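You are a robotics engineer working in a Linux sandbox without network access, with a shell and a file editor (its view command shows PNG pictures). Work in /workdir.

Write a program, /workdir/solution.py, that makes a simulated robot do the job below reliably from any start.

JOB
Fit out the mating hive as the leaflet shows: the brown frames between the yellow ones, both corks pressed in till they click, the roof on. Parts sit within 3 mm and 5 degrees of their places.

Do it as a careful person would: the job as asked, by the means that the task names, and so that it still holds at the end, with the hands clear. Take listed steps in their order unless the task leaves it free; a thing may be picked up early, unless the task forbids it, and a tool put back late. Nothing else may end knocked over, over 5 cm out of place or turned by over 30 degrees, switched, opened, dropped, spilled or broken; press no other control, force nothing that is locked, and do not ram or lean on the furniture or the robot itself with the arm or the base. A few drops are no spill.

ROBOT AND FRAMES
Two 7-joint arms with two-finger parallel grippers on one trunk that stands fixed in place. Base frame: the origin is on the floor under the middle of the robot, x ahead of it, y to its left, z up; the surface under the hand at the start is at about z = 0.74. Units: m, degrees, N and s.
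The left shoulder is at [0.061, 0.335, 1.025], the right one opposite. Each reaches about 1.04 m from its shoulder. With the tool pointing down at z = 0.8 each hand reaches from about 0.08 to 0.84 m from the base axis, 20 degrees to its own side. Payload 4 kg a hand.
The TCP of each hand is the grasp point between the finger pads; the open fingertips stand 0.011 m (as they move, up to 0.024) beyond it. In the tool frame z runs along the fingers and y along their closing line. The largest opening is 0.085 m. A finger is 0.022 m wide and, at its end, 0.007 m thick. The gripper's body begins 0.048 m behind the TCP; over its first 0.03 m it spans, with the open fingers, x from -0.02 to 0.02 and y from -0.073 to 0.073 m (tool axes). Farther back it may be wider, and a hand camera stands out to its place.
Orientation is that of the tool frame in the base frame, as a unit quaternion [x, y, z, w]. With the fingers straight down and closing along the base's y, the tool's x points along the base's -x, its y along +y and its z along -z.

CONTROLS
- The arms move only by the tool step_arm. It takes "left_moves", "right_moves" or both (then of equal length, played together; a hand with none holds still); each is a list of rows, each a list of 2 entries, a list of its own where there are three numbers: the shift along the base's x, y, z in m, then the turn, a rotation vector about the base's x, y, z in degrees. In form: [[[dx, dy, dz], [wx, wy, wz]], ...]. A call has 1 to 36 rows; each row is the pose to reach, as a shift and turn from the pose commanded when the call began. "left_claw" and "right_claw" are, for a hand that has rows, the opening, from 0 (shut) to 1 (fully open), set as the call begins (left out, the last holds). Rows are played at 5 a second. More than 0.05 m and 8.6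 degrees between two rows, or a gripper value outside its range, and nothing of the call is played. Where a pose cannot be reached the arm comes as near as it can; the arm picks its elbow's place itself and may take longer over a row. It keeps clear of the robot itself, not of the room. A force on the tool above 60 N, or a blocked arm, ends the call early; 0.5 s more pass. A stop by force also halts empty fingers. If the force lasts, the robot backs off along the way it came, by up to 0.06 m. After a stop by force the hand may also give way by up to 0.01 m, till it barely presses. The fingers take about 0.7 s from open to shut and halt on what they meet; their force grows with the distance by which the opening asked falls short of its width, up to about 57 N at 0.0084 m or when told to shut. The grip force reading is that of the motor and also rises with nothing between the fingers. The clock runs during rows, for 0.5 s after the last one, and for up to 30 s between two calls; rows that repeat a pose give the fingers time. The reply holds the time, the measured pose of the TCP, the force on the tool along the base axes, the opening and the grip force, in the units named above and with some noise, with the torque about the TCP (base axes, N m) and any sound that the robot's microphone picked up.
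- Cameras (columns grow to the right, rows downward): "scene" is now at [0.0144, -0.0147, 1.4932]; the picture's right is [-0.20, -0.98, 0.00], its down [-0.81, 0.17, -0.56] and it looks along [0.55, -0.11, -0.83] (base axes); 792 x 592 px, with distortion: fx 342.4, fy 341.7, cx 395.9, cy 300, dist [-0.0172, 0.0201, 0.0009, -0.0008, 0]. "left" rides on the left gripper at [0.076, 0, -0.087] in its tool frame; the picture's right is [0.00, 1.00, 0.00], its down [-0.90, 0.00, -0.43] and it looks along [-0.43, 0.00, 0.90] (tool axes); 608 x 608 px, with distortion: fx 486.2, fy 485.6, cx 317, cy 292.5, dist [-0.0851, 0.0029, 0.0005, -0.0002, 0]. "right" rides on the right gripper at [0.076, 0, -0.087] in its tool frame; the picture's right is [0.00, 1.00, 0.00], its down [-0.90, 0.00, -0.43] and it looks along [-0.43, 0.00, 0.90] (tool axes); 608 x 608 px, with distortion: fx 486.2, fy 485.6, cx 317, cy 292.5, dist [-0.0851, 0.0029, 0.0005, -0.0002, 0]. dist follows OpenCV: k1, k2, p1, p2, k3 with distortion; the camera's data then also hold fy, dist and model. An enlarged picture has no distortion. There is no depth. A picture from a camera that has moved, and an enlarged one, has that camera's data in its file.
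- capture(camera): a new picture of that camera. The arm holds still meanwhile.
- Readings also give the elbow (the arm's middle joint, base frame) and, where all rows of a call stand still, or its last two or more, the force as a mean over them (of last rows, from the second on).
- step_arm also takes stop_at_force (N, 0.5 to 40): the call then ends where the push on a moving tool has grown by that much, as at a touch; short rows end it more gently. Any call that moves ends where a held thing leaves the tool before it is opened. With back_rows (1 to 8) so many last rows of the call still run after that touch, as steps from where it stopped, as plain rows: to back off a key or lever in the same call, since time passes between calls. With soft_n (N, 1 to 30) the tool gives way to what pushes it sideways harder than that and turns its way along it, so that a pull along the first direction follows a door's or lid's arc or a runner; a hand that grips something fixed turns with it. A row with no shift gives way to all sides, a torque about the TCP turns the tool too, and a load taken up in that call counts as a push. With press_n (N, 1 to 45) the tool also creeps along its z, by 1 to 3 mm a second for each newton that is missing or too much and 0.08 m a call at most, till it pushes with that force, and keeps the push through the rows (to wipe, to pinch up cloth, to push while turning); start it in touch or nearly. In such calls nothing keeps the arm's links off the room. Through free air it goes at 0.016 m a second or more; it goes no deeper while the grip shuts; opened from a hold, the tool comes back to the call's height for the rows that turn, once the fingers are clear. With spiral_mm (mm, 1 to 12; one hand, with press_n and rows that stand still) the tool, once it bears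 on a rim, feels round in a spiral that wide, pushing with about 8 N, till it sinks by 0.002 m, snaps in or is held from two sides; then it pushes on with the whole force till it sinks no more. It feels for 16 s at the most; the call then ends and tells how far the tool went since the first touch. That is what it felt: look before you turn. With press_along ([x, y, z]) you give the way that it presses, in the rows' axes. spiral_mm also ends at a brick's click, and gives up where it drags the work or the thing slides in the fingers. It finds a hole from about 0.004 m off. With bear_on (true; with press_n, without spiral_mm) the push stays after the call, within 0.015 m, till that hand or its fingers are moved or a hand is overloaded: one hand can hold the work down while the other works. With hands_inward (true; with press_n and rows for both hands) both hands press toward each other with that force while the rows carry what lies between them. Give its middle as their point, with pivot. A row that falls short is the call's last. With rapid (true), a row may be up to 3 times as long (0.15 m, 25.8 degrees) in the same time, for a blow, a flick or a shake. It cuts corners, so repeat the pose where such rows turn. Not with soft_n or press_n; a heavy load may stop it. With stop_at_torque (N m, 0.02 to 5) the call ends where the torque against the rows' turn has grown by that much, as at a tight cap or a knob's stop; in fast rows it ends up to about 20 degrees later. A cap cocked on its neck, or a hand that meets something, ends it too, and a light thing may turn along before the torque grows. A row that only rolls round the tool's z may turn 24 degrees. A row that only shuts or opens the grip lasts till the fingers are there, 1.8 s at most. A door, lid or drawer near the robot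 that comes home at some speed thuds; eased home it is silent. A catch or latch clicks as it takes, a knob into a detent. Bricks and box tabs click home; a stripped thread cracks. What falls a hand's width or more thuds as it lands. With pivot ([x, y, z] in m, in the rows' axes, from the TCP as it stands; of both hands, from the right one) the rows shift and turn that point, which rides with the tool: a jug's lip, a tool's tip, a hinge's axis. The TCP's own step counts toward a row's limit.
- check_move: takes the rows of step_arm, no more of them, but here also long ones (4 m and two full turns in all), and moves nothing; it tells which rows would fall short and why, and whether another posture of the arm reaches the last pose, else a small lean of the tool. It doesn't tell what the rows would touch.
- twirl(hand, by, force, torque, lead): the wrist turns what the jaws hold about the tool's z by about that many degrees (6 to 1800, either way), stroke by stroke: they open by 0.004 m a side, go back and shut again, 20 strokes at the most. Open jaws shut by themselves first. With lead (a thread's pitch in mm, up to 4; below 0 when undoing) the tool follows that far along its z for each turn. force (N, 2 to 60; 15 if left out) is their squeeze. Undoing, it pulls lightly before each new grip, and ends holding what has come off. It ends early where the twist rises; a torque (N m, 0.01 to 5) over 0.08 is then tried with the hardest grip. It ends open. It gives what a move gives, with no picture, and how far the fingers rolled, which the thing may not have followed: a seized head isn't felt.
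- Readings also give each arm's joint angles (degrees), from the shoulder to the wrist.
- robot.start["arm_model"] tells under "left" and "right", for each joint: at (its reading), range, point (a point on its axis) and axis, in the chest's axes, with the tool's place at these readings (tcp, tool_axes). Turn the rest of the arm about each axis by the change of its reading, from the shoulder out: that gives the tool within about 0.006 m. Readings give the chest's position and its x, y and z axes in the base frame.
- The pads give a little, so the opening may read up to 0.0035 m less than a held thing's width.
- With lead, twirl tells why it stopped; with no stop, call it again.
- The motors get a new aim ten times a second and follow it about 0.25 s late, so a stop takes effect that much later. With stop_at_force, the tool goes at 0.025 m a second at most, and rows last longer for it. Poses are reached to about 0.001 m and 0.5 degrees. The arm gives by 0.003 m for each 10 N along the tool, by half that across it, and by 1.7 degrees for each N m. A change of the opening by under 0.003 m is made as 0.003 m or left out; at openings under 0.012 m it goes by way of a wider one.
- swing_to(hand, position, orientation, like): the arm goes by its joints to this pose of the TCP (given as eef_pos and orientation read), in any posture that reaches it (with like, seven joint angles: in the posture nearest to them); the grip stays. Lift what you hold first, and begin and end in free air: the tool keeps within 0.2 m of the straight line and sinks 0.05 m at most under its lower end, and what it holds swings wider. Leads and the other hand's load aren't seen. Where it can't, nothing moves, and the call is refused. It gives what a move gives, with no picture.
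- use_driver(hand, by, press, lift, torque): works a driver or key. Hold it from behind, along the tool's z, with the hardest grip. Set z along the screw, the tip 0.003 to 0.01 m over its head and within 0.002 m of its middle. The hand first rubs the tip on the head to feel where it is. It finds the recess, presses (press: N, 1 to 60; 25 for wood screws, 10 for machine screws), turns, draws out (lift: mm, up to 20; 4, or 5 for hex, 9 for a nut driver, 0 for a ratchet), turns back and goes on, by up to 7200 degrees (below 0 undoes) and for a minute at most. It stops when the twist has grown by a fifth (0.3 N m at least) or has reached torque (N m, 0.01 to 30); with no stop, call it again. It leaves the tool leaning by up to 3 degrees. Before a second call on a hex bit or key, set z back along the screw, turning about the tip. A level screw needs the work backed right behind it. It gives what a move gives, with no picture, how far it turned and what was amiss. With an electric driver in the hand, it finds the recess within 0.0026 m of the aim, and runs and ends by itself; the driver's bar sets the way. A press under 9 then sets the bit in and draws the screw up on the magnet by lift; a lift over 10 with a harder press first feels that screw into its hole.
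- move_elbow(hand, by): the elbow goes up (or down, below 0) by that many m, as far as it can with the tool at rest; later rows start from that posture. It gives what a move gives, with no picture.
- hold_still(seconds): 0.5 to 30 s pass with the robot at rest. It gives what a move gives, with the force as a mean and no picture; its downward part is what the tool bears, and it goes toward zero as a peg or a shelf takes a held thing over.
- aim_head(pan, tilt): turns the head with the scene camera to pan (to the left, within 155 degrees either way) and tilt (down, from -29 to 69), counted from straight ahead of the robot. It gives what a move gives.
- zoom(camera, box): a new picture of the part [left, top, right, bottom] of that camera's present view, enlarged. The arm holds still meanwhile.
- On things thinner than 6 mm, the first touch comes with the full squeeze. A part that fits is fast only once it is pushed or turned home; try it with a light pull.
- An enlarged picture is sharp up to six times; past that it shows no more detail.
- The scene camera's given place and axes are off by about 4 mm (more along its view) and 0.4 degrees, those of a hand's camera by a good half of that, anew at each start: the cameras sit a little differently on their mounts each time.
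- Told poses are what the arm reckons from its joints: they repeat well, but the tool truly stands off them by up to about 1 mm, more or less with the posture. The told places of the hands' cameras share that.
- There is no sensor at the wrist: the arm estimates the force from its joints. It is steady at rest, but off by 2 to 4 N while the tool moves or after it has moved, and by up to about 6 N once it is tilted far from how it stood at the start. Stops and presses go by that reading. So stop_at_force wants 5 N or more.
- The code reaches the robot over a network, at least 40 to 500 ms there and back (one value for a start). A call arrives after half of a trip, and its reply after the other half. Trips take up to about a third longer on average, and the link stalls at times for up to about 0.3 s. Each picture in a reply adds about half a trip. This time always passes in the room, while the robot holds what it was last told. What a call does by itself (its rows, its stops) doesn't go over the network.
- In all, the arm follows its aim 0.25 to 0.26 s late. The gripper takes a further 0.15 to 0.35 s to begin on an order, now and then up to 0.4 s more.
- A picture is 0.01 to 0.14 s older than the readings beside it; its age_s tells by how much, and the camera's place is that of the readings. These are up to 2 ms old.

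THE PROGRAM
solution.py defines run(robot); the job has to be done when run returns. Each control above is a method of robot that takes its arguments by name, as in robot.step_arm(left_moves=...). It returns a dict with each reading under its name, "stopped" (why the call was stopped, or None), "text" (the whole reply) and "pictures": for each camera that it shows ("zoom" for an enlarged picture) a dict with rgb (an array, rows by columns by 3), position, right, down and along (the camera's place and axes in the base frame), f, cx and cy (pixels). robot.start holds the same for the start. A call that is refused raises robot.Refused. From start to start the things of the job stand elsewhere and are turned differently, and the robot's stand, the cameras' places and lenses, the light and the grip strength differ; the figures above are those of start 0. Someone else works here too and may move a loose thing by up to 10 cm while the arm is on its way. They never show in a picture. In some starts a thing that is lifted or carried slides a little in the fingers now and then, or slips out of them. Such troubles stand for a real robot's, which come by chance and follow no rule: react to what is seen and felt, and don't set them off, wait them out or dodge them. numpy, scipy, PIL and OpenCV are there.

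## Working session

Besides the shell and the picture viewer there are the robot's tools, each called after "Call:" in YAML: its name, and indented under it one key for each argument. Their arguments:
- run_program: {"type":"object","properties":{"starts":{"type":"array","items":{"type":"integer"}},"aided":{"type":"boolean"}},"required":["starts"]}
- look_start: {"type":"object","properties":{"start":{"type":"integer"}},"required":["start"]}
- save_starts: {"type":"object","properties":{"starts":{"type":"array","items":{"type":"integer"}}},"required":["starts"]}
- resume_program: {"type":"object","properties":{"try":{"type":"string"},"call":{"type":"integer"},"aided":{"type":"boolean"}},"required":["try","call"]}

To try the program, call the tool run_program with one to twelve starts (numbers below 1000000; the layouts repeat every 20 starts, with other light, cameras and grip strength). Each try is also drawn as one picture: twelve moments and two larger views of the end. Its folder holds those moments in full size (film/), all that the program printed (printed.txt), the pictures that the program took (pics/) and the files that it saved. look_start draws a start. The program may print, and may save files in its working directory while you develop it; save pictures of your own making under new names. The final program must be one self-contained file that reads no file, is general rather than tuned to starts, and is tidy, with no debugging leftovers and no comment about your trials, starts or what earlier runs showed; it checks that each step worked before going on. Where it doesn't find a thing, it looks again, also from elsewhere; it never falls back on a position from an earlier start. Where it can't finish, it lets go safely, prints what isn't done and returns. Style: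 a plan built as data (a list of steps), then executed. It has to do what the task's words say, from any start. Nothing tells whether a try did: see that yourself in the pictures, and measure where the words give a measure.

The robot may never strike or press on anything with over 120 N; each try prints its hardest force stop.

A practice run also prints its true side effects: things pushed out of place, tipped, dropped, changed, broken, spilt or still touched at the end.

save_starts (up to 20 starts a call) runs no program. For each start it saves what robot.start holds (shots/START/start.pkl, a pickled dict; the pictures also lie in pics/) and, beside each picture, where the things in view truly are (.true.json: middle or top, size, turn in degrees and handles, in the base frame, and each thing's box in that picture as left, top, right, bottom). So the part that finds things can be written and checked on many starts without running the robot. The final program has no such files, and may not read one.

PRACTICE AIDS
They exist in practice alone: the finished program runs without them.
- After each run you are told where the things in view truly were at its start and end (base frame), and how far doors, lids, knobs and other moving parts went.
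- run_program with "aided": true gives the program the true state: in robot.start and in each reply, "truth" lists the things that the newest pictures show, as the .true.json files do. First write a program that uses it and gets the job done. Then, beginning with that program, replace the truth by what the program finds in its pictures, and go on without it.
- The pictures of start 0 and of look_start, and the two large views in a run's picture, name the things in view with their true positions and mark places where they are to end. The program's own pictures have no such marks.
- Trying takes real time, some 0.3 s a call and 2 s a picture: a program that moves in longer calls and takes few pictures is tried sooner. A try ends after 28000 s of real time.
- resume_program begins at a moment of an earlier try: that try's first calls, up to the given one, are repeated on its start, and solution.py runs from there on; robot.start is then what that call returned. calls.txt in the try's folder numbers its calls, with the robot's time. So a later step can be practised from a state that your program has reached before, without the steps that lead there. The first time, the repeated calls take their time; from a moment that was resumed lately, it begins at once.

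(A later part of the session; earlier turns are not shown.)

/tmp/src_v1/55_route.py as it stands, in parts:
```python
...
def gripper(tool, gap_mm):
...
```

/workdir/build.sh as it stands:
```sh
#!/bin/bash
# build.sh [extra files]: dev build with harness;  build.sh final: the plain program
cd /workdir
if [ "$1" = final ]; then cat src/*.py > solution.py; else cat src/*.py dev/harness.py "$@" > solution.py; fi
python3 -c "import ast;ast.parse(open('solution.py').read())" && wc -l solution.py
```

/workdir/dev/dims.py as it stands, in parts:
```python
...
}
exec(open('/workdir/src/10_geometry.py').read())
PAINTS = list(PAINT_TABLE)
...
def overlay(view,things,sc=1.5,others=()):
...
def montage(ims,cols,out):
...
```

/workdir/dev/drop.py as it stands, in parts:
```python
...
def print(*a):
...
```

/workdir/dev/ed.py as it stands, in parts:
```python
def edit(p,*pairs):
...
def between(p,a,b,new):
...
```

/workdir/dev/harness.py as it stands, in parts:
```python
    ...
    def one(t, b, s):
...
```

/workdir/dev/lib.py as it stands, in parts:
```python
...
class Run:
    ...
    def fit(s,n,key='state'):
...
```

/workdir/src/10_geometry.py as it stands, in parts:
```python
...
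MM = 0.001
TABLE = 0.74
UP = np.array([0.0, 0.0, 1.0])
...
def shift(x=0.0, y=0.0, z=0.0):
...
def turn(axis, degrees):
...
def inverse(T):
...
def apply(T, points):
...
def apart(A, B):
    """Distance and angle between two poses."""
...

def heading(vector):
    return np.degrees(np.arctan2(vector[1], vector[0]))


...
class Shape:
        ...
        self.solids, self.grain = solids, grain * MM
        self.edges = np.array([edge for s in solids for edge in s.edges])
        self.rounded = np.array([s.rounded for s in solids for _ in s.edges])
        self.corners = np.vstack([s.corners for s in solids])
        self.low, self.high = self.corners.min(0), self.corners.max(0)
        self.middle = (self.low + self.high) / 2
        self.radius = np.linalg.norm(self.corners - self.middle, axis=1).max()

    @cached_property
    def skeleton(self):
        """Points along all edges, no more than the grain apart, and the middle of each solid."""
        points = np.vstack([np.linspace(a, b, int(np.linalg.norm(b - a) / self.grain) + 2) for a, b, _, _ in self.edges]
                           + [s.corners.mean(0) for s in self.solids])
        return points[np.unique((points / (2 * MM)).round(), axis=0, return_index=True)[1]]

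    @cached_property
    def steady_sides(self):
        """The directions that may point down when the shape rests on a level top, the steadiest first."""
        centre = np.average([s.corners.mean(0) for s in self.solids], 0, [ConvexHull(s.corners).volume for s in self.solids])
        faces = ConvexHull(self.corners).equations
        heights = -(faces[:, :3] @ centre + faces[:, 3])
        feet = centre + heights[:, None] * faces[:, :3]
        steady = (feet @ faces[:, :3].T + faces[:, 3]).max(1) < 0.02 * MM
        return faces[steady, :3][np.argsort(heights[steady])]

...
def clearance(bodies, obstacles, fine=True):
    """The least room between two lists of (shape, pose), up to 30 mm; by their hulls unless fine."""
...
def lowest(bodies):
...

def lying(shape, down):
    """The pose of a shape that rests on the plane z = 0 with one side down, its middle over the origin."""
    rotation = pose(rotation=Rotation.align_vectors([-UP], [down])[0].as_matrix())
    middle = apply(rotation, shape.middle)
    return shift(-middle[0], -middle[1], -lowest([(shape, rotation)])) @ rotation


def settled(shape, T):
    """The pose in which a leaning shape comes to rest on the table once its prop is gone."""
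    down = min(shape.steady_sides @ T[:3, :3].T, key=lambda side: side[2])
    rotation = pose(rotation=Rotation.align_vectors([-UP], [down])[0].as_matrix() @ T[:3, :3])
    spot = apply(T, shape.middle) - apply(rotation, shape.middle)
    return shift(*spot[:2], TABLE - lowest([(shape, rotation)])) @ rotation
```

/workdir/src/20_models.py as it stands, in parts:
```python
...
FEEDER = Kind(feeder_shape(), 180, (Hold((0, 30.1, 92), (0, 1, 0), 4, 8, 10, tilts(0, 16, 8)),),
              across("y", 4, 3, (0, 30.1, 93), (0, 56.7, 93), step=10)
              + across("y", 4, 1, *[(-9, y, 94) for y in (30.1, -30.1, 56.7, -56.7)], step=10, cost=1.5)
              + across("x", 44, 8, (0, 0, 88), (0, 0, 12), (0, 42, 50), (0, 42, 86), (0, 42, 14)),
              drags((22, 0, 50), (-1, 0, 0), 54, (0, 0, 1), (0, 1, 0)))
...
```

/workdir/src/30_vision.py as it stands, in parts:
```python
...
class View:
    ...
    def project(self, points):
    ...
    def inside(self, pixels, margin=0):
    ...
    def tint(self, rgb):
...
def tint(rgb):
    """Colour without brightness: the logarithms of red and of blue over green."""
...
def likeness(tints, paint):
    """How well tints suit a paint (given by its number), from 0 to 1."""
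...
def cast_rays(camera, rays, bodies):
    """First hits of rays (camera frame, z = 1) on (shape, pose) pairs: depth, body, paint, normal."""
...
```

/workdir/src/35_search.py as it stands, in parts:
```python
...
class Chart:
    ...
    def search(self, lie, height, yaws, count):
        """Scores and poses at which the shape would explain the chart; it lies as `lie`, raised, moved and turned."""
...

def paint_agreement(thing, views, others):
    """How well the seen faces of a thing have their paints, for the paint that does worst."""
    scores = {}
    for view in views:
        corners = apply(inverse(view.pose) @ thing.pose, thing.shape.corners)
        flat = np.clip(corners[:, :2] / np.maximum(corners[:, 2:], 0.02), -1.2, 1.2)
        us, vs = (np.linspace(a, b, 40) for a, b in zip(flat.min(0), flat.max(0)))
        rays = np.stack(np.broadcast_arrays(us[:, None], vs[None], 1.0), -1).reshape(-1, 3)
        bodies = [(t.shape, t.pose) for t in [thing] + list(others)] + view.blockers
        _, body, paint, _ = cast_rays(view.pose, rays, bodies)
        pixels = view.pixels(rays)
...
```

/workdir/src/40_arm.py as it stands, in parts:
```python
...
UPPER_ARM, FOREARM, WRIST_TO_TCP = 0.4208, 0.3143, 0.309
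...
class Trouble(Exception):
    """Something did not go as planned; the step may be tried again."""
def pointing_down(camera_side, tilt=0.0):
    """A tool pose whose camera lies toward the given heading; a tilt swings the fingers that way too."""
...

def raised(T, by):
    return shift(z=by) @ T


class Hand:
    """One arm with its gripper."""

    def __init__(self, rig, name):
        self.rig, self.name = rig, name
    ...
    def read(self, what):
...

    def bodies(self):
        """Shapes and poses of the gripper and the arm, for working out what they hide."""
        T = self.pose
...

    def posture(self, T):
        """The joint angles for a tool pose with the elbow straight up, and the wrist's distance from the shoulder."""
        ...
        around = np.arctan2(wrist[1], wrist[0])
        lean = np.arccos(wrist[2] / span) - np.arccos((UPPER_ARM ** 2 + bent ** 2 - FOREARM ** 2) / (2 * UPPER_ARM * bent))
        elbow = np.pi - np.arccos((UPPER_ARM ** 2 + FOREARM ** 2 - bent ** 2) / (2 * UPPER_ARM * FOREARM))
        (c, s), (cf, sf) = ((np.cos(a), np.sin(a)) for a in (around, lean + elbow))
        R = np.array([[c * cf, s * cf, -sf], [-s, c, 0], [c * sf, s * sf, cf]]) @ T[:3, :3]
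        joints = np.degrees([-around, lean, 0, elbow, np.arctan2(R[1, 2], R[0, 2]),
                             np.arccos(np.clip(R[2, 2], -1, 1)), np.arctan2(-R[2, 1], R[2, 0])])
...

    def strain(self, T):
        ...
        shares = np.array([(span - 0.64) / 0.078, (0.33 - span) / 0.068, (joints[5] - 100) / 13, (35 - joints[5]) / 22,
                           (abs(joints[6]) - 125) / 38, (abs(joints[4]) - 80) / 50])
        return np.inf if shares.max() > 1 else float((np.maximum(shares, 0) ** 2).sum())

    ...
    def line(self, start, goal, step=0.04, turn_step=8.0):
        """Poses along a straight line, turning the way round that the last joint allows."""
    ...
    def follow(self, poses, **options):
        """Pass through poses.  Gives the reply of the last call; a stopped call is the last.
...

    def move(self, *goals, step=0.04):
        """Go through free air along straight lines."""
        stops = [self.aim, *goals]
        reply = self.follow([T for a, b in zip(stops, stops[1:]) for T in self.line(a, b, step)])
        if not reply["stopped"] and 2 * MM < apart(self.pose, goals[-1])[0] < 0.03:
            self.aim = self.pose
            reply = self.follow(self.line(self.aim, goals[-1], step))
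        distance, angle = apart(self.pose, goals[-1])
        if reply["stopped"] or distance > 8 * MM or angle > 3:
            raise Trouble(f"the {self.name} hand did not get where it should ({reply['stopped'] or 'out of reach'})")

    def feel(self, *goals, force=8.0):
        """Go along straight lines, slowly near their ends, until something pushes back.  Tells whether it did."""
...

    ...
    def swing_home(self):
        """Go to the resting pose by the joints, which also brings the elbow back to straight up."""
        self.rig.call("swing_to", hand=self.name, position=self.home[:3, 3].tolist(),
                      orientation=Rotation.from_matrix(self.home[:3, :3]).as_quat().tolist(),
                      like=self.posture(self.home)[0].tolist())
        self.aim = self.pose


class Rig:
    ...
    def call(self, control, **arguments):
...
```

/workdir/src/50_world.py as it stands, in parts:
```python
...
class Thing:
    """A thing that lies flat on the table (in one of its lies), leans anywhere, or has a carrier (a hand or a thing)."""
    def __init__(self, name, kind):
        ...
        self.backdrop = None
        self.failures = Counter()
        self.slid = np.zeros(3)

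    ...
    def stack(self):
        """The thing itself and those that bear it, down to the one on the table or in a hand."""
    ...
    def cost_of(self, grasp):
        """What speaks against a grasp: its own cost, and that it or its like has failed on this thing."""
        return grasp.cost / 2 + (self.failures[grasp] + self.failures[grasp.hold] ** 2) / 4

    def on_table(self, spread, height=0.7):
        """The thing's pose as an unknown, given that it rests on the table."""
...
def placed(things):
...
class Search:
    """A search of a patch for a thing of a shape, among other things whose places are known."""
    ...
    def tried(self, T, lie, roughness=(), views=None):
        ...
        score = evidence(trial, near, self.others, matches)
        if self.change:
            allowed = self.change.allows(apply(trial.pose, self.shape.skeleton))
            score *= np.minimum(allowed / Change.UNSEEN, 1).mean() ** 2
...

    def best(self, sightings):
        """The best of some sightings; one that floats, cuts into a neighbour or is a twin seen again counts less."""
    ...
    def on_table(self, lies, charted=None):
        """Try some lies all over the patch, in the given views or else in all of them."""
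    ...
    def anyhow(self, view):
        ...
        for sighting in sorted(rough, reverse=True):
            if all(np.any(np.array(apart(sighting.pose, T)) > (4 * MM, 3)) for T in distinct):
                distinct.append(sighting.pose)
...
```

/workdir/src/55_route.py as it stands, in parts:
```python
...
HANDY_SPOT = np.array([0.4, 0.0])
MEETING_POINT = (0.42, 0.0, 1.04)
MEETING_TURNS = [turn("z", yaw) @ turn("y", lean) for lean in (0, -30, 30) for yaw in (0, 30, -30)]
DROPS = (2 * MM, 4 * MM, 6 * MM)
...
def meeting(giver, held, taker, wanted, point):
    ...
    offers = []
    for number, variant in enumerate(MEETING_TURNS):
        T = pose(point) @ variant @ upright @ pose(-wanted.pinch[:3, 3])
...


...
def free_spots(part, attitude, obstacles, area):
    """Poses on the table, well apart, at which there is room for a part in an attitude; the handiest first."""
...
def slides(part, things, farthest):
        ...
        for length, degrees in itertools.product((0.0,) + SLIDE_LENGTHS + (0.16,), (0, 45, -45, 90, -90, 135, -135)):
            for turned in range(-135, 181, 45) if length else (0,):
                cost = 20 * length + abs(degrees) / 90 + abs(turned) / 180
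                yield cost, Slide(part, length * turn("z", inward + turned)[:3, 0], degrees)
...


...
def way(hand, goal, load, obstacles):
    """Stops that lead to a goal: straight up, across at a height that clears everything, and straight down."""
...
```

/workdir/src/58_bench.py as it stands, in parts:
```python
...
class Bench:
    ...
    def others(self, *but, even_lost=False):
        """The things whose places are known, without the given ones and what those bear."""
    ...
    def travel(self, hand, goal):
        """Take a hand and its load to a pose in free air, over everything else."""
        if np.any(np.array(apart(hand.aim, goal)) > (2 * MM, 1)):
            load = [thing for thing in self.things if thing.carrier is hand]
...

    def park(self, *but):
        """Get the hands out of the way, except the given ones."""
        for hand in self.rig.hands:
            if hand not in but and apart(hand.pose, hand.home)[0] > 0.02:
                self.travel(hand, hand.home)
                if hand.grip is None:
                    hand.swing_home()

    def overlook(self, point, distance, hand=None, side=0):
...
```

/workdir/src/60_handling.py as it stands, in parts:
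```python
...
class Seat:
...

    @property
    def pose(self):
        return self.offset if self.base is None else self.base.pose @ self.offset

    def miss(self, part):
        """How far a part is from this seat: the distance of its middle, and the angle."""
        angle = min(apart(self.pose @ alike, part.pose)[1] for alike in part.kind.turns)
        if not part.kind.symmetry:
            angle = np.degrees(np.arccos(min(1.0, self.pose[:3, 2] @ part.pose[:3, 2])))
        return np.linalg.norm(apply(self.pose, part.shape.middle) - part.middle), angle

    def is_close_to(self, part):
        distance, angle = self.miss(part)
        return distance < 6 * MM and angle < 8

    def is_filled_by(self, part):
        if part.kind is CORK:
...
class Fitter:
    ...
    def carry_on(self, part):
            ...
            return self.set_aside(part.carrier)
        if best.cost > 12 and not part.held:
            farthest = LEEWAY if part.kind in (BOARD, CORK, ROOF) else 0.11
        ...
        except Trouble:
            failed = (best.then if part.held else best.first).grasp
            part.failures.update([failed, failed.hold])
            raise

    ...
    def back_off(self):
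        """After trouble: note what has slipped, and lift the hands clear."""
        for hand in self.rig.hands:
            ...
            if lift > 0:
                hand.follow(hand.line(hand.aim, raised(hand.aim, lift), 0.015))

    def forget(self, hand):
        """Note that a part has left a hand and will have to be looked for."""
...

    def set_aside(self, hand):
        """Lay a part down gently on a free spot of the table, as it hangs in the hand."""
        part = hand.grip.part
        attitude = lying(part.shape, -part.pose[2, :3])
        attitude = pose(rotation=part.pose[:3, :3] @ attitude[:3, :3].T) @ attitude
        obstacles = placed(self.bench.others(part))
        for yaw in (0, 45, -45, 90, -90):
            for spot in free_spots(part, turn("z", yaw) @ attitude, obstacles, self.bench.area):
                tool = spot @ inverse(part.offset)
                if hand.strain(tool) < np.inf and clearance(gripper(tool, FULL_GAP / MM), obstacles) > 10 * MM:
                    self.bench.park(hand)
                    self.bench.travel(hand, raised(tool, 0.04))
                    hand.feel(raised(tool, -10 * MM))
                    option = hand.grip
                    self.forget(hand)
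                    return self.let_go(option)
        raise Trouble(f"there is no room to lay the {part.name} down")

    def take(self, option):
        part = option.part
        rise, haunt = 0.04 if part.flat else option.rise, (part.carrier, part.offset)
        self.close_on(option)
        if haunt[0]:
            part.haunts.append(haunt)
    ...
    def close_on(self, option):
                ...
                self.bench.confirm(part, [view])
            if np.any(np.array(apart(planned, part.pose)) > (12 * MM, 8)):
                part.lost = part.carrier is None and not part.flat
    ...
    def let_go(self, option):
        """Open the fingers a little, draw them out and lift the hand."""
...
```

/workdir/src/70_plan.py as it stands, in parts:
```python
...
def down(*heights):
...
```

```bash
cd /workdir && cp -r src /tmp/src_before && cat > /tmp/e.py <<'E'
exec(open('dev/ed.py').read())
edit('src/10_geometry.py',
('''def lying(shape, down):
    """The pose of a shape that rests on the plane z = 0 with one side down, its middle over the origin."""
    rotation = pose(rotation=Rotation.align_vectors([-UP], [down])[0].as_matrix())
    middle = apply(rotation, shape.middle)
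    return shift(-middle[0], -middle[1], -lowest([(shape, rotation)])) @ rotation
''','''def grounded(shape, T):
    """The pose of a shape that is turned as given and touches the plane z = 0, its middle over the origin."""
    return shift(*-apply(T, shape.middle)[:2], -lowest([(shape, T)])) @ T


def lying(shape, down, T=np.eye(4)):
    """The grounded pose of a shape after it has tipped until a direction points down."""
    return grounded(shape, pose(rotation=Rotation.align_vectors([-UP], [down])[0].as_matrix()) @ T)
'''),
('''    rotation = pose(rotation=Rotation.align_vectors([-UP], [down])[0].as_matrix() @ T[:3, :3])
    spot = apply(T, shape.middle) - apply(rotation, shape.middle)
    return shift(*spot[:2], TABLE - lowest([(shape, rotation)])) @ rotation
''','''    return shift(*apply(T, shape.middle)[:2], TABLE) @ lying(shape, down, T)
'''),
('''def heading(vector):''','''def is_near(A, B, distance, angle):
    return bool(np.all(np.less(apart(A, B), (distance, angle))))


def heading(vector):'''))
edit('src/40_arm.py',
('''def raised(T, by):
    return shift(z=by) @ T
''','''def raised(T, by):
    return shift(z=by) @ T


def lean(tool):
    """How far the fingers are from pointing straight down."""
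    return np.degrees(np.arccos(np.clip(-tool[2, 2], -1, 1)))
'''),
('''    def bodies(self):''','''    @property
    def flipped(self):
        """Whether the wrist is bent the wrong way, so that the joints soon meet their stops."""
        return self.read("joint angles")[5] < 0

    def bodies(self):'''),
('''        lean = np.arccos(wrist[2] / span) - np.arccos((UPPER_ARM ** 2 + bent ** 2 - FOREARM ** 2) / (2 * UPPER_ARM * bent))''',
 '''        upper = np.arccos(wrist[2] / span) - np.arccos((UPPER_ARM ** 2 + bent ** 2 - FOREARM ** 2) / (2 * UPPER_ARM * bent))'''),
('for a in (around, lean + elbow))','for a in (around, upper + elbow))'),
('[-around, lean, 0, elbow,','[-around, upper, 0, elbow,'),
('''(abs(joints[6]) - 125) / 38, (abs(joints[4]) - 80) / 50])''','''(abs(joints[6]) - 125) / 38, (abs(joints[4]) - 80) / 50, (joints[0] - 66) / 12])'''),
('''    def move(self, *goals, step=0.04):
        """Go through free air along straight lines."""
        stops = [self.aim, *goals]
        reply = self.follow([T for a, b in zip(stops, stops[1:]) for T in self.line(a, b, step)])
''','''    def move(self, *goals, step=0.04):
        """Go through free air along straight lines; while the tool leans far, in stages with the elbow kept up."""
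        stops = [self.aim, *goals]
        poses = [T for a, b in zip(stops, stops[1:]) for T in self.line(a, b, step)]
        stage = 4 if max(map(lean, poses)) > 45 else len(poses)
        for first in range(0, len(poses), stage):
            if first:
                self.raise_elbow()
            if (reply := self.follow(poses[first:first + stage]))["stopped"]:
                break
'''),
('''    def feel(self, *goals, force=8.0):''','''    def raise_elbow(self):
        """The arm picks its elbow's place itself, and if that sinks too far, the wrist may flip."""
        sag = self.shoulder[2] + UPPER_ARM * np.cos(np.radians(self.posture(self.pose)[0][1])) - self.read("elbow")[2]
        if sag > 0.06:
            with suppress(Trouble):
                self.rig.call("move_elbow", hand=self.name, by=float(sag))

    def feel(self, *goals, force=8.0):'''),
('''        """Go to the resting pose by the joints, which also brings the elbow back to straight up."""
        self.rig.call("swing_to", hand=self.name, position=self.home[:3, 3].tolist(),
                      orientation=Rotation.from_matrix(self.home[:3, :3]).as_quat().tolist(),
                      like=self.posture(self.home)[0].tolist())
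        self.aim = self.pose
''','''        """Go to the resting pose by the joints, elbow up; a flipped wrist is stretched out on the way."""
        stretched = shift(x=0.4) @ self.home @ turn("y", 62)
        for T in [stretched] * self.flipped + [self.home]:
            self.rig.call("swing_to", hand=self.name, position=T[:3, 3].tolist(),
                          orientation=Rotation.from_matrix(T[:3, :3]).as_quat().tolist(), like=self.posture(T)[0].tolist())
            self.aim = self.pose
'''),
('''        return self.read("joint angles")[5] < 0
''','''        return bool(self.read("joint angles")[5] < 0)
'''))
edit('src/50_world.py',
('self.failures = Counter()','self.mishaps = []'),
('''        return grasp.cost / 2 + (self.failures[grasp] + self.failures[grasp.hold] ** 2) / 4
''','''        return (grasp.cost + sum(mishap.grasp is grasp for mishap in self.mishaps)) / 2
'''),
('its own cost, and that it or its like has failed on this thing','its own cost, and that it has failed on this thing'),
('if all(np.any(np.array(apart(sighting.pose, T)) > (4 * MM, 3)) for T in distinct):','if not any(is_near(sighting.pose, T, 4 * MM, 3) for T in distinct):'))
edit('src/55_route.py',
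('''    @cached_property
    def strain(self):
        tool = self.tool
        lean = np.degrees(np.arccos(np.clip(-tool[2, 2], -1, 1)))
        if lean > 72:
            return np.inf
        return (self.part.cost_of(self.grasp) + abs(self.swivel) / 15 + (max(lean - 15, 0) / 60) ** 2
                + max(self.hand.strain(raised(tool, height)) for height in (0, self.rise)))
''','''    @property
    def discredit(self):
        """A cost for mishaps with the part at this place, the more so with the hand placed as it is here."""
        here = [mishap for mishap in self.part.mishaps if isinstance(mishap, Option)
                and np.linalg.norm(apply(mishap.place - self.place, self.part.shape.middle)) < 0.025]
        again = [mishap for mishap in here if mishap.hand is self.hand and is_near(mishap.tool, self.tool, 0.025, 25)]
        return (0 if self.snug else len(here)) + len(again) ** 2 / 2

    @cached_property
    def strain(self):
        tool = self.tool
        if lean(tool) > 72:
            return np.inf
        return (self.part.cost_of(self.grasp) + self.discredit + abs(self.swivel) / 15 + (max(lean(tool) - 15, 0) / 60) ** 2
                + max(self.hand.strain(raised(tool, height)) for height in (0, self.rise)))
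'''),
('''    for number, variant in enumerate(MEETING_TURNS):''','''    for number, variant in enumerate(MEETING_TURNS):'''),
('''MEETING_TURNS = [turn("z", yaw) @ turn("y", lean) for lean in (0, -30, 30) for yaw in (0, 30, -30)]''','''MEETING_TURNS = [turn("z", yaw) @ turn("y", pitch) for pitch in (0, -30, 30) for yaw in (0, 30, -30)]'''),
('''            for turned in range(-135, 181, 45) if length else (0,):
''','''            for turned in range(-135, 181, 45) if length else (0,) if degrees else ():
'''))
edit('src/58_bench.py',
('if np.any(np.array(apart(hand.aim, goal)) > (2 * MM, 1)):','if not is_near(hand.aim, goal, 2 * MM, 1):'),
('''            if hand not in but and apart(hand.pose, hand.home)[0] > 0.02:
                self.travel(hand, hand.home)
                if hand.grip is None:
                    hand.swing_home()
''','''            if hand in but or apart(hand.pose, hand.home)[0] < 0.02 and not hand.flipped:
                continue
            try:
                self.travel(hand, hand.home)
            except Trouble:
                if not hand.flipped:
                    raise
            if hand.grip is None or hand.flipped:
                hand.swing_home()
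'''))
edit('src/60_handling.py',
('if best.cost > 12 and not part.held:','if not part.held and (best.cost > 12 or best.first.discredit >= 3):'),
('''            failed = (best.then if part.held else best.first).grasp
            part.failures.update([failed, failed.hold])
''','''            part.mishaps.append(best.then if part.held else best.first)
'''),
('''        """After trouble: note what has slipped, and lift the hands clear."""''','''        """After trouble: note what has slipped, lift the hands clear and right a flipped wrist."""'''),
('''                hand.follow(hand.line(hand.aim, raised(hand.aim, lift), 0.015))
''','''                hand.follow(hand.line(hand.aim, raised(hand.aim, lift), 0.015))
        self.bench.park(*(hand for hand in self.rig.hands if not hand.flipped))
'''),
('if np.any(np.array(apart(planned, part.pose)) > (12 * MM, 8)):','if not is_near(planned, part.pose, 12 * MM, 8):'))
between('src/60_handling.py','    def set_aside(self, hand):','    def take(self, option):','''    def set_aside(self, hand):
        """Lay a part down gently on a free spot of the table, as steadily as the hand can."""
        def cost(attitude):
            tool = shift(*HANDY_SPOT, TABLE) @ attitude @ inverse(part.offset)
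            tipping = np.arccos(min(1.0, -(part.shape.steady_sides @ attitude[2, :3]).min()))
            return hand.strain(tool) + 4 * tipping if lowest(gripper(tool, grip.opening)) > TABLE + 2 * MM else np.inf

        grip, part = hand.grip, hand.grip.part
        obstacles = placed(self.bench.others(part))
        attitudes = [grounded(part.shape, pointing_down(side, tilt) @ part.offset)
                     for side in range(-135, 181, 45) for tilt in range(-60, 61, 15)]
        for attitude in sorted(attitudes, key=cost)[:16]:
            for spot in free_spots(part, attitude, obstacles, self.bench.area):
                tool = spot @ inverse(part.offset)
                if hand.strain(tool) < np.inf and clearance(gripper(tool, grip.opening), obstacles) > 15 * MM:
                    self.bench.park(hand)
                    self.bench.travel(hand, raised(tool, 0.04))
                    hand.feel(raised(tool, -10 * MM))
                    self.forget(hand)
                    return self.let_go(grip)
        raise Trouble(f"there is no room to lay the {part.name} down")

''')
E
python3 /tmp/e.py && cat dev/ed.py && grep -n "def set_aside\|def take" src/60_handling.py && ./build.sh
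```

```text
def edit(p,*pairs):
    p='/workdir/'+p; s=open(p).read()
    for a,b in pairs:
        assert s.count(a)==1,(p,a,s.count(a)); s=s.replace(a,b)
    open(p,'w').write(s)
def between(p,a,b,new):
    p='/workdir/'+p; s=open(p).read(); assert s.count(a)==1,(a,s.count(a)); i=s.index(a); j=s.index(b,i) if b else len(s)
    open(p,'w').write(s[:i]+new+s[j:])
147:    def set_aside(self, hand):
169:    def take(self, option):
2587 solution.py
```

```bash
cd /workdir && grep -n "search7[0-9]\|search8[0-9]" runs/022_start110/log.txt | cut -c1-170 | head -30; grep -c "search.*feeder" runs/*/log.txt | grep -v ":[0-2]$"; grep -n "def overlay" -A14 dev/dims.py | cut -c1-200
```

```text
173:   search70 on_table feeder 0.48 (458,222,790) yaw -66 up(-0.00,0.00,1.00) e(-0.5,0.2,-0.0)/0.5 0.6s
195:   search75 on_table feeder 0.27 (423,172,762) yaw -112 up(1.00,-0.00,-0.00) e(4.8,-2.2,-13.8)/-74.8 2.9s
196:   search75 on_table feeder 0.27 (423,172,762) yaw -98 up(1.00,-0.00,-0.00) e(4.7,-2.2,-13.8)/-61.1 2.8s
197:   search75 at feeder 0.60 (418,174,776) yaw 141 up(0.95,0.01,0.31) e(-0.0,-0.3,0.4)/-1.5 0.1s
199:   search76 on_table feeder 0.23 (415,172,762) yaw 37 up(1.00,-0.00,0.00) e(-2.5,-2.3,-13.6)/74.0 3.8s
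200:   search76 at feeder 0.56 (418,174,776) yaw 142 up(0.95,-0.01,-0.30) e(-0.1,-0.2,0.1)/-1.3 0.3s
201:   search76 anyhow feeder 0.56 (418,174,776) yaw -38 up(-0.95,0.01,-0.30) e(-0.1,-0.2,0.1)/-1.4 40.3s
runs/009_start3/log.txt:3
runs/010_start0/log.txt:3
runs/010_start5/log.txt:66
runs/010_start6/log.txt:3
runs/011_start0/log.txt:3
runs/011_start14/log.txt:4
runs/011_start2/log.txt:3
runs/011_start6/log.txt:3
runs/012_start10/log.txt:3
runs/012_start19/log.txt:3
runs/012_start4/log.txt:3
runs/013_start11/log.txt:3
runs/014_start13/log.txt:3
runs/014_start15/log.txt:3
runs/016_start0/log.txt:4
runs/016_start6/log.txt:35
runs/020_start113/log.txt:3
runs/020_start114/log.txt:22
runs/020_start115/log.txt:3
runs/020_start116/log.txt:75
runs/020_start117/log.txt:21
runs/020_start118/log.txt:3
runs/020_start119/log.txt:3
runs/021_start116/log.txt:11
runs/022_start100/log.txt:3
runs/022_start102/log.txt:3
runs/022_start104/log.txt:3
runs/022_start107/log.txt:29
runs/022_start110/log.txt:8
25:def overlay(view,things,sc=1.5,others=()):
26-    im=cv2.resize(np.clip(view.rgb[:,:,::-1]*1.3,0,255).astype(np.uint8),None,fx=sc,fy=sc,interpolation=cv2.INTER_CUBIC)
27-    for t in things:
28-        m=Match(t,view,[(o.shape,o.pose) for o in list(things)+list(others) if o is not t],1.5*MM)
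29-        if not m.count: continue
30-        w=m.pull(0.5*MM)[1]/m.line.weights
31-        for p,k in zip(m.start,w):
32-            cv2.circle(im,tuple(((p+0.5)*sc*8-4).astype(int)),8,(0,255,0) if k>0.3 else (255,0,255),-1,cv2.LINE_AA,3)
33-    cv2.putText(im,getattr(view,'name',''),(4,14),0,0.5,(0,255,255),1)
34-    return im
35-def montage(ims,cols,out):
36-    h=max(i.shape[0] for i in ims); w=max(i.shape[1] for i in ims)
37-    rows=-(-len(ims)//cols); M=np.zeros((rows*h,cols*w,3),np.uint8)
38-    for k,i in enumerate(ims): M[k//cols*h:k//cols*h+i.shape[0],k%cols*w:k%cols*w+i.shape[1]]=i
39-    cv2.imwrite(out,M)
```

```bash
cd /workdir && cat > /tmp/t.py <<'E'
exec(open('/workdir/dev/lib.py').read())
R=Run('022_start110'); b,things,V=R.fit(76); p=things[0]
true=[f for f in R.fits[75]['found'] if f[0]=='at'][0][2]; wrong=[f for f in R.fits[76]['found'] if f[0]=='at'][0][2]
ims=[]
for T in (true,wrong):
    p.carrier=None; p.offset=T; p.lie=None
    for v in V:
        px=v.project(apply(p.pose,p.shape.corners)); lo=np.clip(px.min(0)-25,0,v.size-40); hi=np.clip(px.max(0)+25,40,v.size); sc=min(4,400/(hi-lo).max())
        im=overlay(v,[p],sc,[t for t in b.things if t is not p]); lo,hi=(lo*sc).astype(int),(hi*sc).astype(int)
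        ims.append(im[lo[1]:hi[1],lo[0]:hi[0]].copy())
montage(ims,3,'/tmp/show.png')
E
python3 /tmp/t.py 2>&1 | tail
```

```text
(no output)
```

View /tmp/show.png

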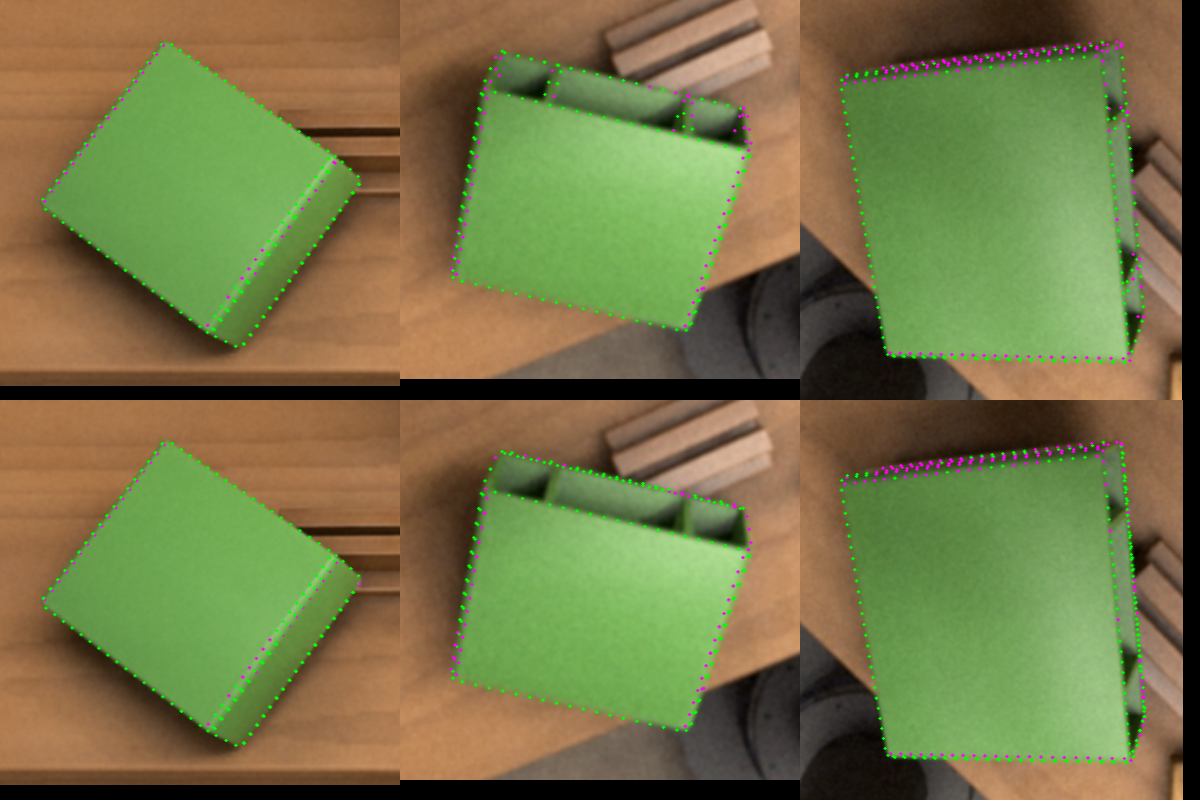

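```bash
cd /workdir && cat > /tmp/e.py <<'E'
exec(open('dev/ed.py').read())
between('src/35_search.py','def paint_agreement(thing, views, others):','','''def surface(thing, view, others):
    """Some points of a thing that a view shows: their places in the thing's frame, their paints and their colours."""
    to_camera = inverse(view.pose) @ thing.pose
    corners = apply(to_camera, thing.shape.corners)
    flat = np.clip(corners[:, :2] / np.maximum(corners[:, 2:], 0.02), -1.2, 1.2)
    us, vs = (np.linspace(a, b, 40) for a, b in zip(flat.min(0), flat.max(0)))
    rays = np.stack(np.broadcast_arrays(us[:, None], vs[None], 1.0), -1).reshape(-1, 3)
    depth, body, paints, _ = cast_rays(view.pose, rays, [(t.shape, t.pose) for t in [thing, *others]] + view.blockers)
    pixels = view.pixels(rays)
    seen = (body == 0) & view.inside(pixels)
    return apply(inverse(to_camera), rays[seen] * depth[seen, None]), paints[seen], view.colours(pixels[None])[0, seen]


def paint_agreement(thing, views, others):
    """How well the seen faces of a thing have their paints, for the paint that does worst."""
    scores = {}
    for view in views:
        _, paints, colours = surface(thing, view, others)
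        for number in np.unique(paints):
            scores.setdefault(number, []).extend(likeness(view.tint(colours[paints == number]), number))
    return min([np.mean(s) for s in scores.values() if len(s) >= 12], default=0.0)


def blotchiness(thing, views, others):
    """The share of dark patches on a thing's underside or narrow sides: large where its opening is taken for one."""
    shares, shape = [0.0], thing.shape
    for view in views:
        points, _, colours = surface(thing, view, others)
        for depth in (points[:, 2] - shape.low[2], points[:, 1] - shape.low[1], shape.high[1] - points[:, 1]):
            light = colours[depth < 0.1 * MM].sum(1)
            if len(light) > 25:
                shares.append(np.mean(light < 0.55 * np.percentile(light, 75)))
    return max(shares)
''')
edit('src/50_world.py',('''        if self.change:
            allowed''','''        if self.kind is FEEDER:
            score *= 1 - np.clip(blotchiness(trial, near, self.others) - 0.04, 0, 0.2)
        if self.change:
            allowed'''))
E
python3 /tmp/e.py && cat > /tmp/t.py <<'E'
exec(open('/workdir/dev/lib.py').read())
for run in ('022_start110','020_start116','021_start116','020_start114','020_start117','022_start107','016_start6'):
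    R=Run(run); k=0
    for n,F in enumerate(R.fits):
        if F['names']==['feeder'] and F.get('found') and len(F['views'])==3:
            b,things,V=R.fit(n); p=things[0]; _,sc,T=max(F['found'],key=lambda f:f[1])
            if sc<0.3: continue
            S=Search(p,p.shape,V,b.others(p),F['patch'],None); out=[]
            m=pose(p.shape.middle)
            for U in (np.eye(4),turn('x',180),turn('x',90),turn('x',-90)):
                s=S.tried(T@m@U@inverse(m),None,(5,3)); t=Thing('',FEEDER); t.offset=s.pose
                out.append('%.2f(b%.2f)'%(s.score,blotchiness(t,V,S.others)))
            tr=[x for x in R.pics[F['views'][-1][0]]['truth'] or [] if x['name']=='syrup feeder']
            print(run,n,'%.2f'%sc,T[2,:3].round(1),*out,tr and tr[0].get('tilt'),'mine %.0f'%np.degrees(np.arccos(T[2,2])),flush=True); k+=1
            if k>2: break
E
export OMP_NUM_THREADS=1 OPENBLAS_NUM_THREADS=1; python3 /tmp/t.py 2>&1 | tail -30
```

```text
022_start110 76 0.56 [-1.   0.  -0.3] 0.48(b0.18) 0.54(b0.00) 0.18(b0.17) 0.26(b0.15) 72 mine 108
020_start116 75 0.56 [-1.  -0.  -0.3] 0.51(b0.13) 0.55(b0.00) 0.20(b0.12) 0.20(b0.11) 74 mine 106
020_start116 81 0.57 [-1.  -0.  -0.3] 0.52(b0.13) 0.56(b0.00) 0.21(b0.11) 0.20(b0.11) 74 mine 106
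020_start116 87 0.56 [ 1.   0.  -0.3] 0.52(b0.11) 0.55(b0.00) 0.20(b0.11) 0.21(b0.12) 74 mine 106
021_start116 7 0.58 [-1. -0. -0.] 0.41(b0.00) 0.41(b0.33) 0.50(b0.00) 0.50(b0.00) 90 mine 90
020_start114 90 0.42 [-0. -0.  1.] 0.48(b0.00) 0.31(b0.61) 0.33(b0.61) 0.35(b0.60) 0 mine 0
020_start114 96 0.43 [-0. -0.  1.] 0.50(b0.00) 0.36(b0.60) 0.34(b0.58) 0.36(b0.58) 0 mine 0
020_start117 73 0.49 [0. 0. 1.] 0.48(b0.00) 0.35(b0.67) 0.33(b0.56) 0.31(b0.56) 0 mine 0
020_start117 87 0.60 [-1.  -0.   0.3] 0.59(b0.00) 0.48(b0.36) 0.29(b0.40) 0.28(b0.40) 73 mine 73
022_start107 104 0.55 [ 1.   0.  -0.1] 0.42(b0.42) 0.52(b0.00) 0.25(b0.43) 0.25(b0.44) 85 mine 96
022_start107 113 0.54 [-1.  -0.  -0.1] 0.42(b0.32) 0.51(b0.00) 0.21(b0.36) 0.22(b0.36) 85 mine 94
022_start107 122 0.44 [-1. -0. -0.] 0.42(b0.00) 0.36(b0.21) 0.21(b0.16) 0.21(b0.16) 90 mine 90
016_start6 79 0.59 [ 1.  0. -0.] 0.59(b0.08) 0.61(b0.00) 0.35(b0.05) 0.35(b0.06) 90 mine 90
016_start6 83 0.61 [ 1.  0. -0.] 0.59(b0.11) 0.61(b0.00) 0.33(b0.10) 0.33(b0.11) 90 mine 90
016_start6 87 0.59 [ 1. -0. -0.] 0.59(b0.12) 0.62(b0.00) 0.33(b0.11) 0.33(b0.11) 90 mine 90
```

```bash
cd /workdir && grep "search[5-7] " runs/021_start116/log.txt | cut -c1-150; cat > /tmp/t.py <<'E'
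exec(open('/workdir/dev/lib.py').read())
R=Run('021_start116'); n=7; F=R.fits[n]; b,things,V=R.fit(n); p=things[0]
S=Search(p,p.shape,V,b.others(p),F['patch'],None)
ims=[]
_,sc,T=max(F['found'],key=lambda f:f[1]); m=pose(p.shape.middle)
for s in [S.tried(T,None,(4,)),S.tried(T@m@turn('x',90)@inverse(m),None,(5,3)),S.on_table(FEEDER.lies,V[-1:])]:
    print('%.2f'%s.score,heading(s.pose[:,2]))
    p.carrier=None; p.offset=s.pose; p.lie=None
    for v in V:
        px=v.project(apply(p.pose,p.shape.corners)); lo=np.clip(px.min(0)-25,0,v.size-40); hi=np.clip(px.max(0)+25,40,v.size); sc=min(4,300/(hi-lo).max())
        im=overlay(v,[p],sc,[t for t in b.things if t is not p]); lo,hi=(lo*sc).astype(int),(hi*sc).astype(int)
        ims.append(im[lo[1]:hi[1],lo[0]:hi[0]].copy())
montage(ims,3,'/tmp/show.png')
E
export OMP_NUM_THREADS=1 OPENBLAS_NUM_THREADS=1; python3 /tmp/t.py 2>&1 | tail -30
```

```text
   search6 on_table feeder 0.54 (414,155,761) yaw 179 up(1.00,0.00,-0.00) e(-0.4,-0.5,-0.5)/75.1 2.8s
   search6 on_table feeder 0.54 (414,155,761) yaw 179 up(1.00,-0.00,0.00) e(-0.4,-0.5,-0.5)/75.1 2.8s
   search6 at feeder 0.55 (414,155,761) yaw -149 up(1.00,-0.03,-0.01) e(0.2,-0.1,-0.6)/-73.2 0.1s
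   search6 anyhow feeder 0.55 (414,155,761) yaw 31 up(-1.00,0.03,-0.01) e(0.2,-0.1,-0.6)/-72.9 37.1s
   search6 anyhow feeder 0.55 (414,155,761) yaw 31 up(-1.00,-0.03,0.01) e(0.2,-0.1,-0.6)/-73.0 33.6s
   search7 on_table feeder 0.58 (415,155,762) yaw 11 up(1.00,0.00,-0.00) e(0.8,-0.3,0.4)/87.2 4.0s
   search7 at feeder 0.58 (415,155,762) yaw -1 up(1.00,0.01,-0.00) e(0.6,-0.2,0.4)/74.9 0.3s
   search7 anyhow feeder 0.58 (415,155,762) yaw 175 up(-1.00,-0.02,-0.01) e(0.7,-0.2,0.5)/70.8 31.9s
0.41 -74.5648840872661
0.50 -165.24785238269578
Traceback (most recent call last):
  File "/tmp/t.py", line 7, in <module>
    print('%.2f'%s.score,heading(s.pose[:,2]))
                                 ~~~~~~^^^^^
TypeError: 'NoneType' object is not subscriptable
```

View /tmp/show.png

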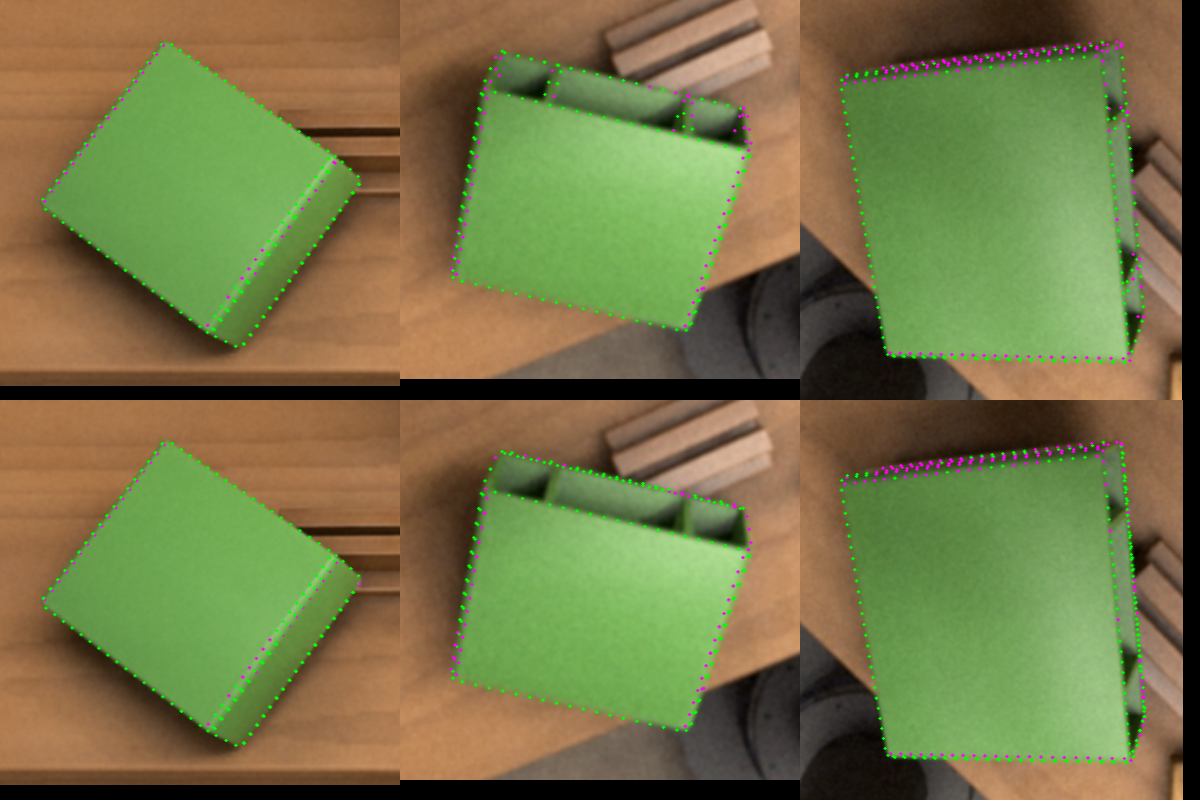

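```bash
cd /workdir && export OMP_NUM_THREADS=1 OPENBLAS_NUM_THREADS=1; (python3 dev/t_plan.py 0 1 2 3 4 5 6 7 8 9 > /tmp/a.txt 2>&1 &) ; python3 dev/t_plan.py 10 11 12 13 14 15 16 17 18 19 > /tmp/b.txt 2>&1; sleep 15; cat /tmp/a.txt /tmp/b.txt | cut -c1-250
```

```text
0 10s gate H 5.9 l32:2.4+0.0 r10:0.2+0.2
1 10s gate H 3.8 r16:0.4+0.0 l10:0.0+0.2
2 7s gate H 3.5 l8:0.3+0.0 r10:0.0+0.2
3 9s gate H 3.6 l8:0.3+0.0 r10:0.1+0.2
4 8s gate H 3.6 r8:0.3+0.0 l10:0.1+0.2
5 8s gate H 3.5 l16:0.4+0.0 r10:0.0+0.2
6 8s gate H 3.5 r8:0.3+0.0 l10:0.0+0.2
7 10s gate H 3.6 r16:0.5+0.0 l10:0.0+0.2
8 7s gate H 4.2 r8:0.9+0.0 l20:0.0+0.2
9 12s gate H 3.8 r8:0.0+0.0 l10:0.0+0.2
10 11s gate H 3.9 r16:0.5+0.2 l10:0.0+0.2
11 7s gate H 3.9 r8:0.3+0.0 l10:0.5+0.2
12 8s gate H 3.8 l16:0.4+0.0 r10:0.2+0.2
13 9s gate H 4.1 l8:0.3+0.0 r0:0.2+0.5 | frame  4.0 l20:0.4+0.0 l20:0.6+3.1d6
14 9s ROOM 6.4 frame holder l0:0.1+0.0 [-29.  19.   0.] | gate NONE
15 9s gate H 3.6 l16:0.4+0.0 r10:0.0+0.2
16 9s gate H 6.1 r8:1.9+1.0 l10:0.0+0.2
17 11s gate H 3.9 r16:0.1+0.0 l10:0.0+0.2
18 6s gate H 3.6 l8:0.3+0.0 r20:0.0+0.2
19 11s ROOM 9.6 hive l0:0.0+0.0 [-33.  11.   0.] | gate NONE
```

```bash
cd /workdir && ./build.sh final
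```

```text
2488 solution.py
```

Call:
run_program:
  starts: [201,205]

```text
start 201: the program ran to its end; ended at 945 s after 454 calls; force stops 0; side effects: none; picture: runs/024_start201/film.png
truly, at the start (base frame, m): mating hive middle [0.454, -0.032, 0.802], turned -83.0 degrees; foundation frame middle [0.564, 0.249, 0.811], turned -86.0 degrees; comb frame middle [0.557, 0.349, 0.811], turned -86.0 degrees; comb frame middle [0.561, 0.299, 0.811], turned -86.0 degrees; foundation frame middle [0.568, 0.2, 0.811], turned -86.0 degrees; queen grid middle [0.571, 0.158, 0.807], turned -86.0 degrees; syrup feeder middle [0.481, 0.492, 0.79], turned -91.0 degrees; feeder float middle [0.343, 0.391, 0.791], turned 136.0 degrees; entrance gate middle [0.374, 0.28, 0.745], turned -69.0 degrees; crown board middle [0.665, -0.368, 0.752], turned 83.0 degrees; hive roof middle [0.377, -0.335, 0.781], turned -102.0 degrees; feed hole cork middle [0.29, 0.012, 0.751], turned -106.0 degrees; feed hole cork middle [0.303, -0.088, 0.751], turned 44.0 degrees; gate rest middle [0.36, 0.165, 0.753], turned -90.0 degrees; frame holder middle [0.564, 0.259, 0.802], turned -86.0 degrees
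truly, at the end (base frame, m): mating hive middle [0.457, -0.031, 0.802], turned -84.0 degrees; entrance gate middle [0.385, -0.009, 0.783], turned -84.0 degrees; crown board middle [0.472, -0.03, 0.876], turned 96.0 degrees; hive roof middle [0.473, -0.029, 0.895], turned 96.0 degrees; feed hole cork middle [0.464, 0.049, 0.876], turned 110.0 degrees; feed hole cork middle [0.481, -0.108, 0.876], turned -20.0 degrees
The hive is fitted out.

start 205: the program ran to its end; ended at 910 s after 467 calls; force stops 0; side effects: none; picture: runs/024_start205/film.png
truly, at the start (base frame, m): mating hive middle [0.557, 0.032, 0.802], turned -98.0 degrees; foundation frame middle [0.585, 0.351, 0.811], turned -90.0 degrees; comb frame middle [0.585, 0.451, 0.811], turned -90.0 degrees; comb frame middle [0.585, 0.401, 0.811], turned -90.0 degrees; foundation frame middle [0.585, 0.301, 0.811], turned -90.0 degrees; queen grid middle [0.585, 0.26, 0.807], turned -90.0 degrees; syrup feeder middle [0.42, 0.408, 0.79], turned 97.0 degrees; feeder float middle [0.713, 0.209, 0.791], turned 166.0 degrees; entrance gate middle [0.31, 0.216, 0.745], turned -146.0 degrees; crown board middle [0.639, -0.245, 0.752], turned 72.0 degrees; hive roof middle [0.42, -0.305, 0.781], turned -89.0 degrees; feed hole cork middle [0.339, 0.107, 0.751], turned -113.0 degrees; feed hole cork middle [0.408, 0.03, 0.751], turned -128.0 degrees; frame holder middle [0.585, 0.361, 0.802], turned -90.0 degrees; gate rest middle [0.41, 0.215, 0.753], turned -90.0 degrees
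truly, at the end (base frame, m): mating hive middle [0.557, 0.033, 0.802], turned -98.0 degrees; entrance gate middle [0.494, 0.072, 0.783], turned -98.0 degrees; crown board middle [0.572, 0.031, 0.876], turned 82.0 degrees; hive roof middle [0.574, 0.03, 0.895], turned -98.0 degrees; feed hole cork middle [0.583, 0.109, 0.876], turned -67.0 degrees
The hive is fitted out.
```

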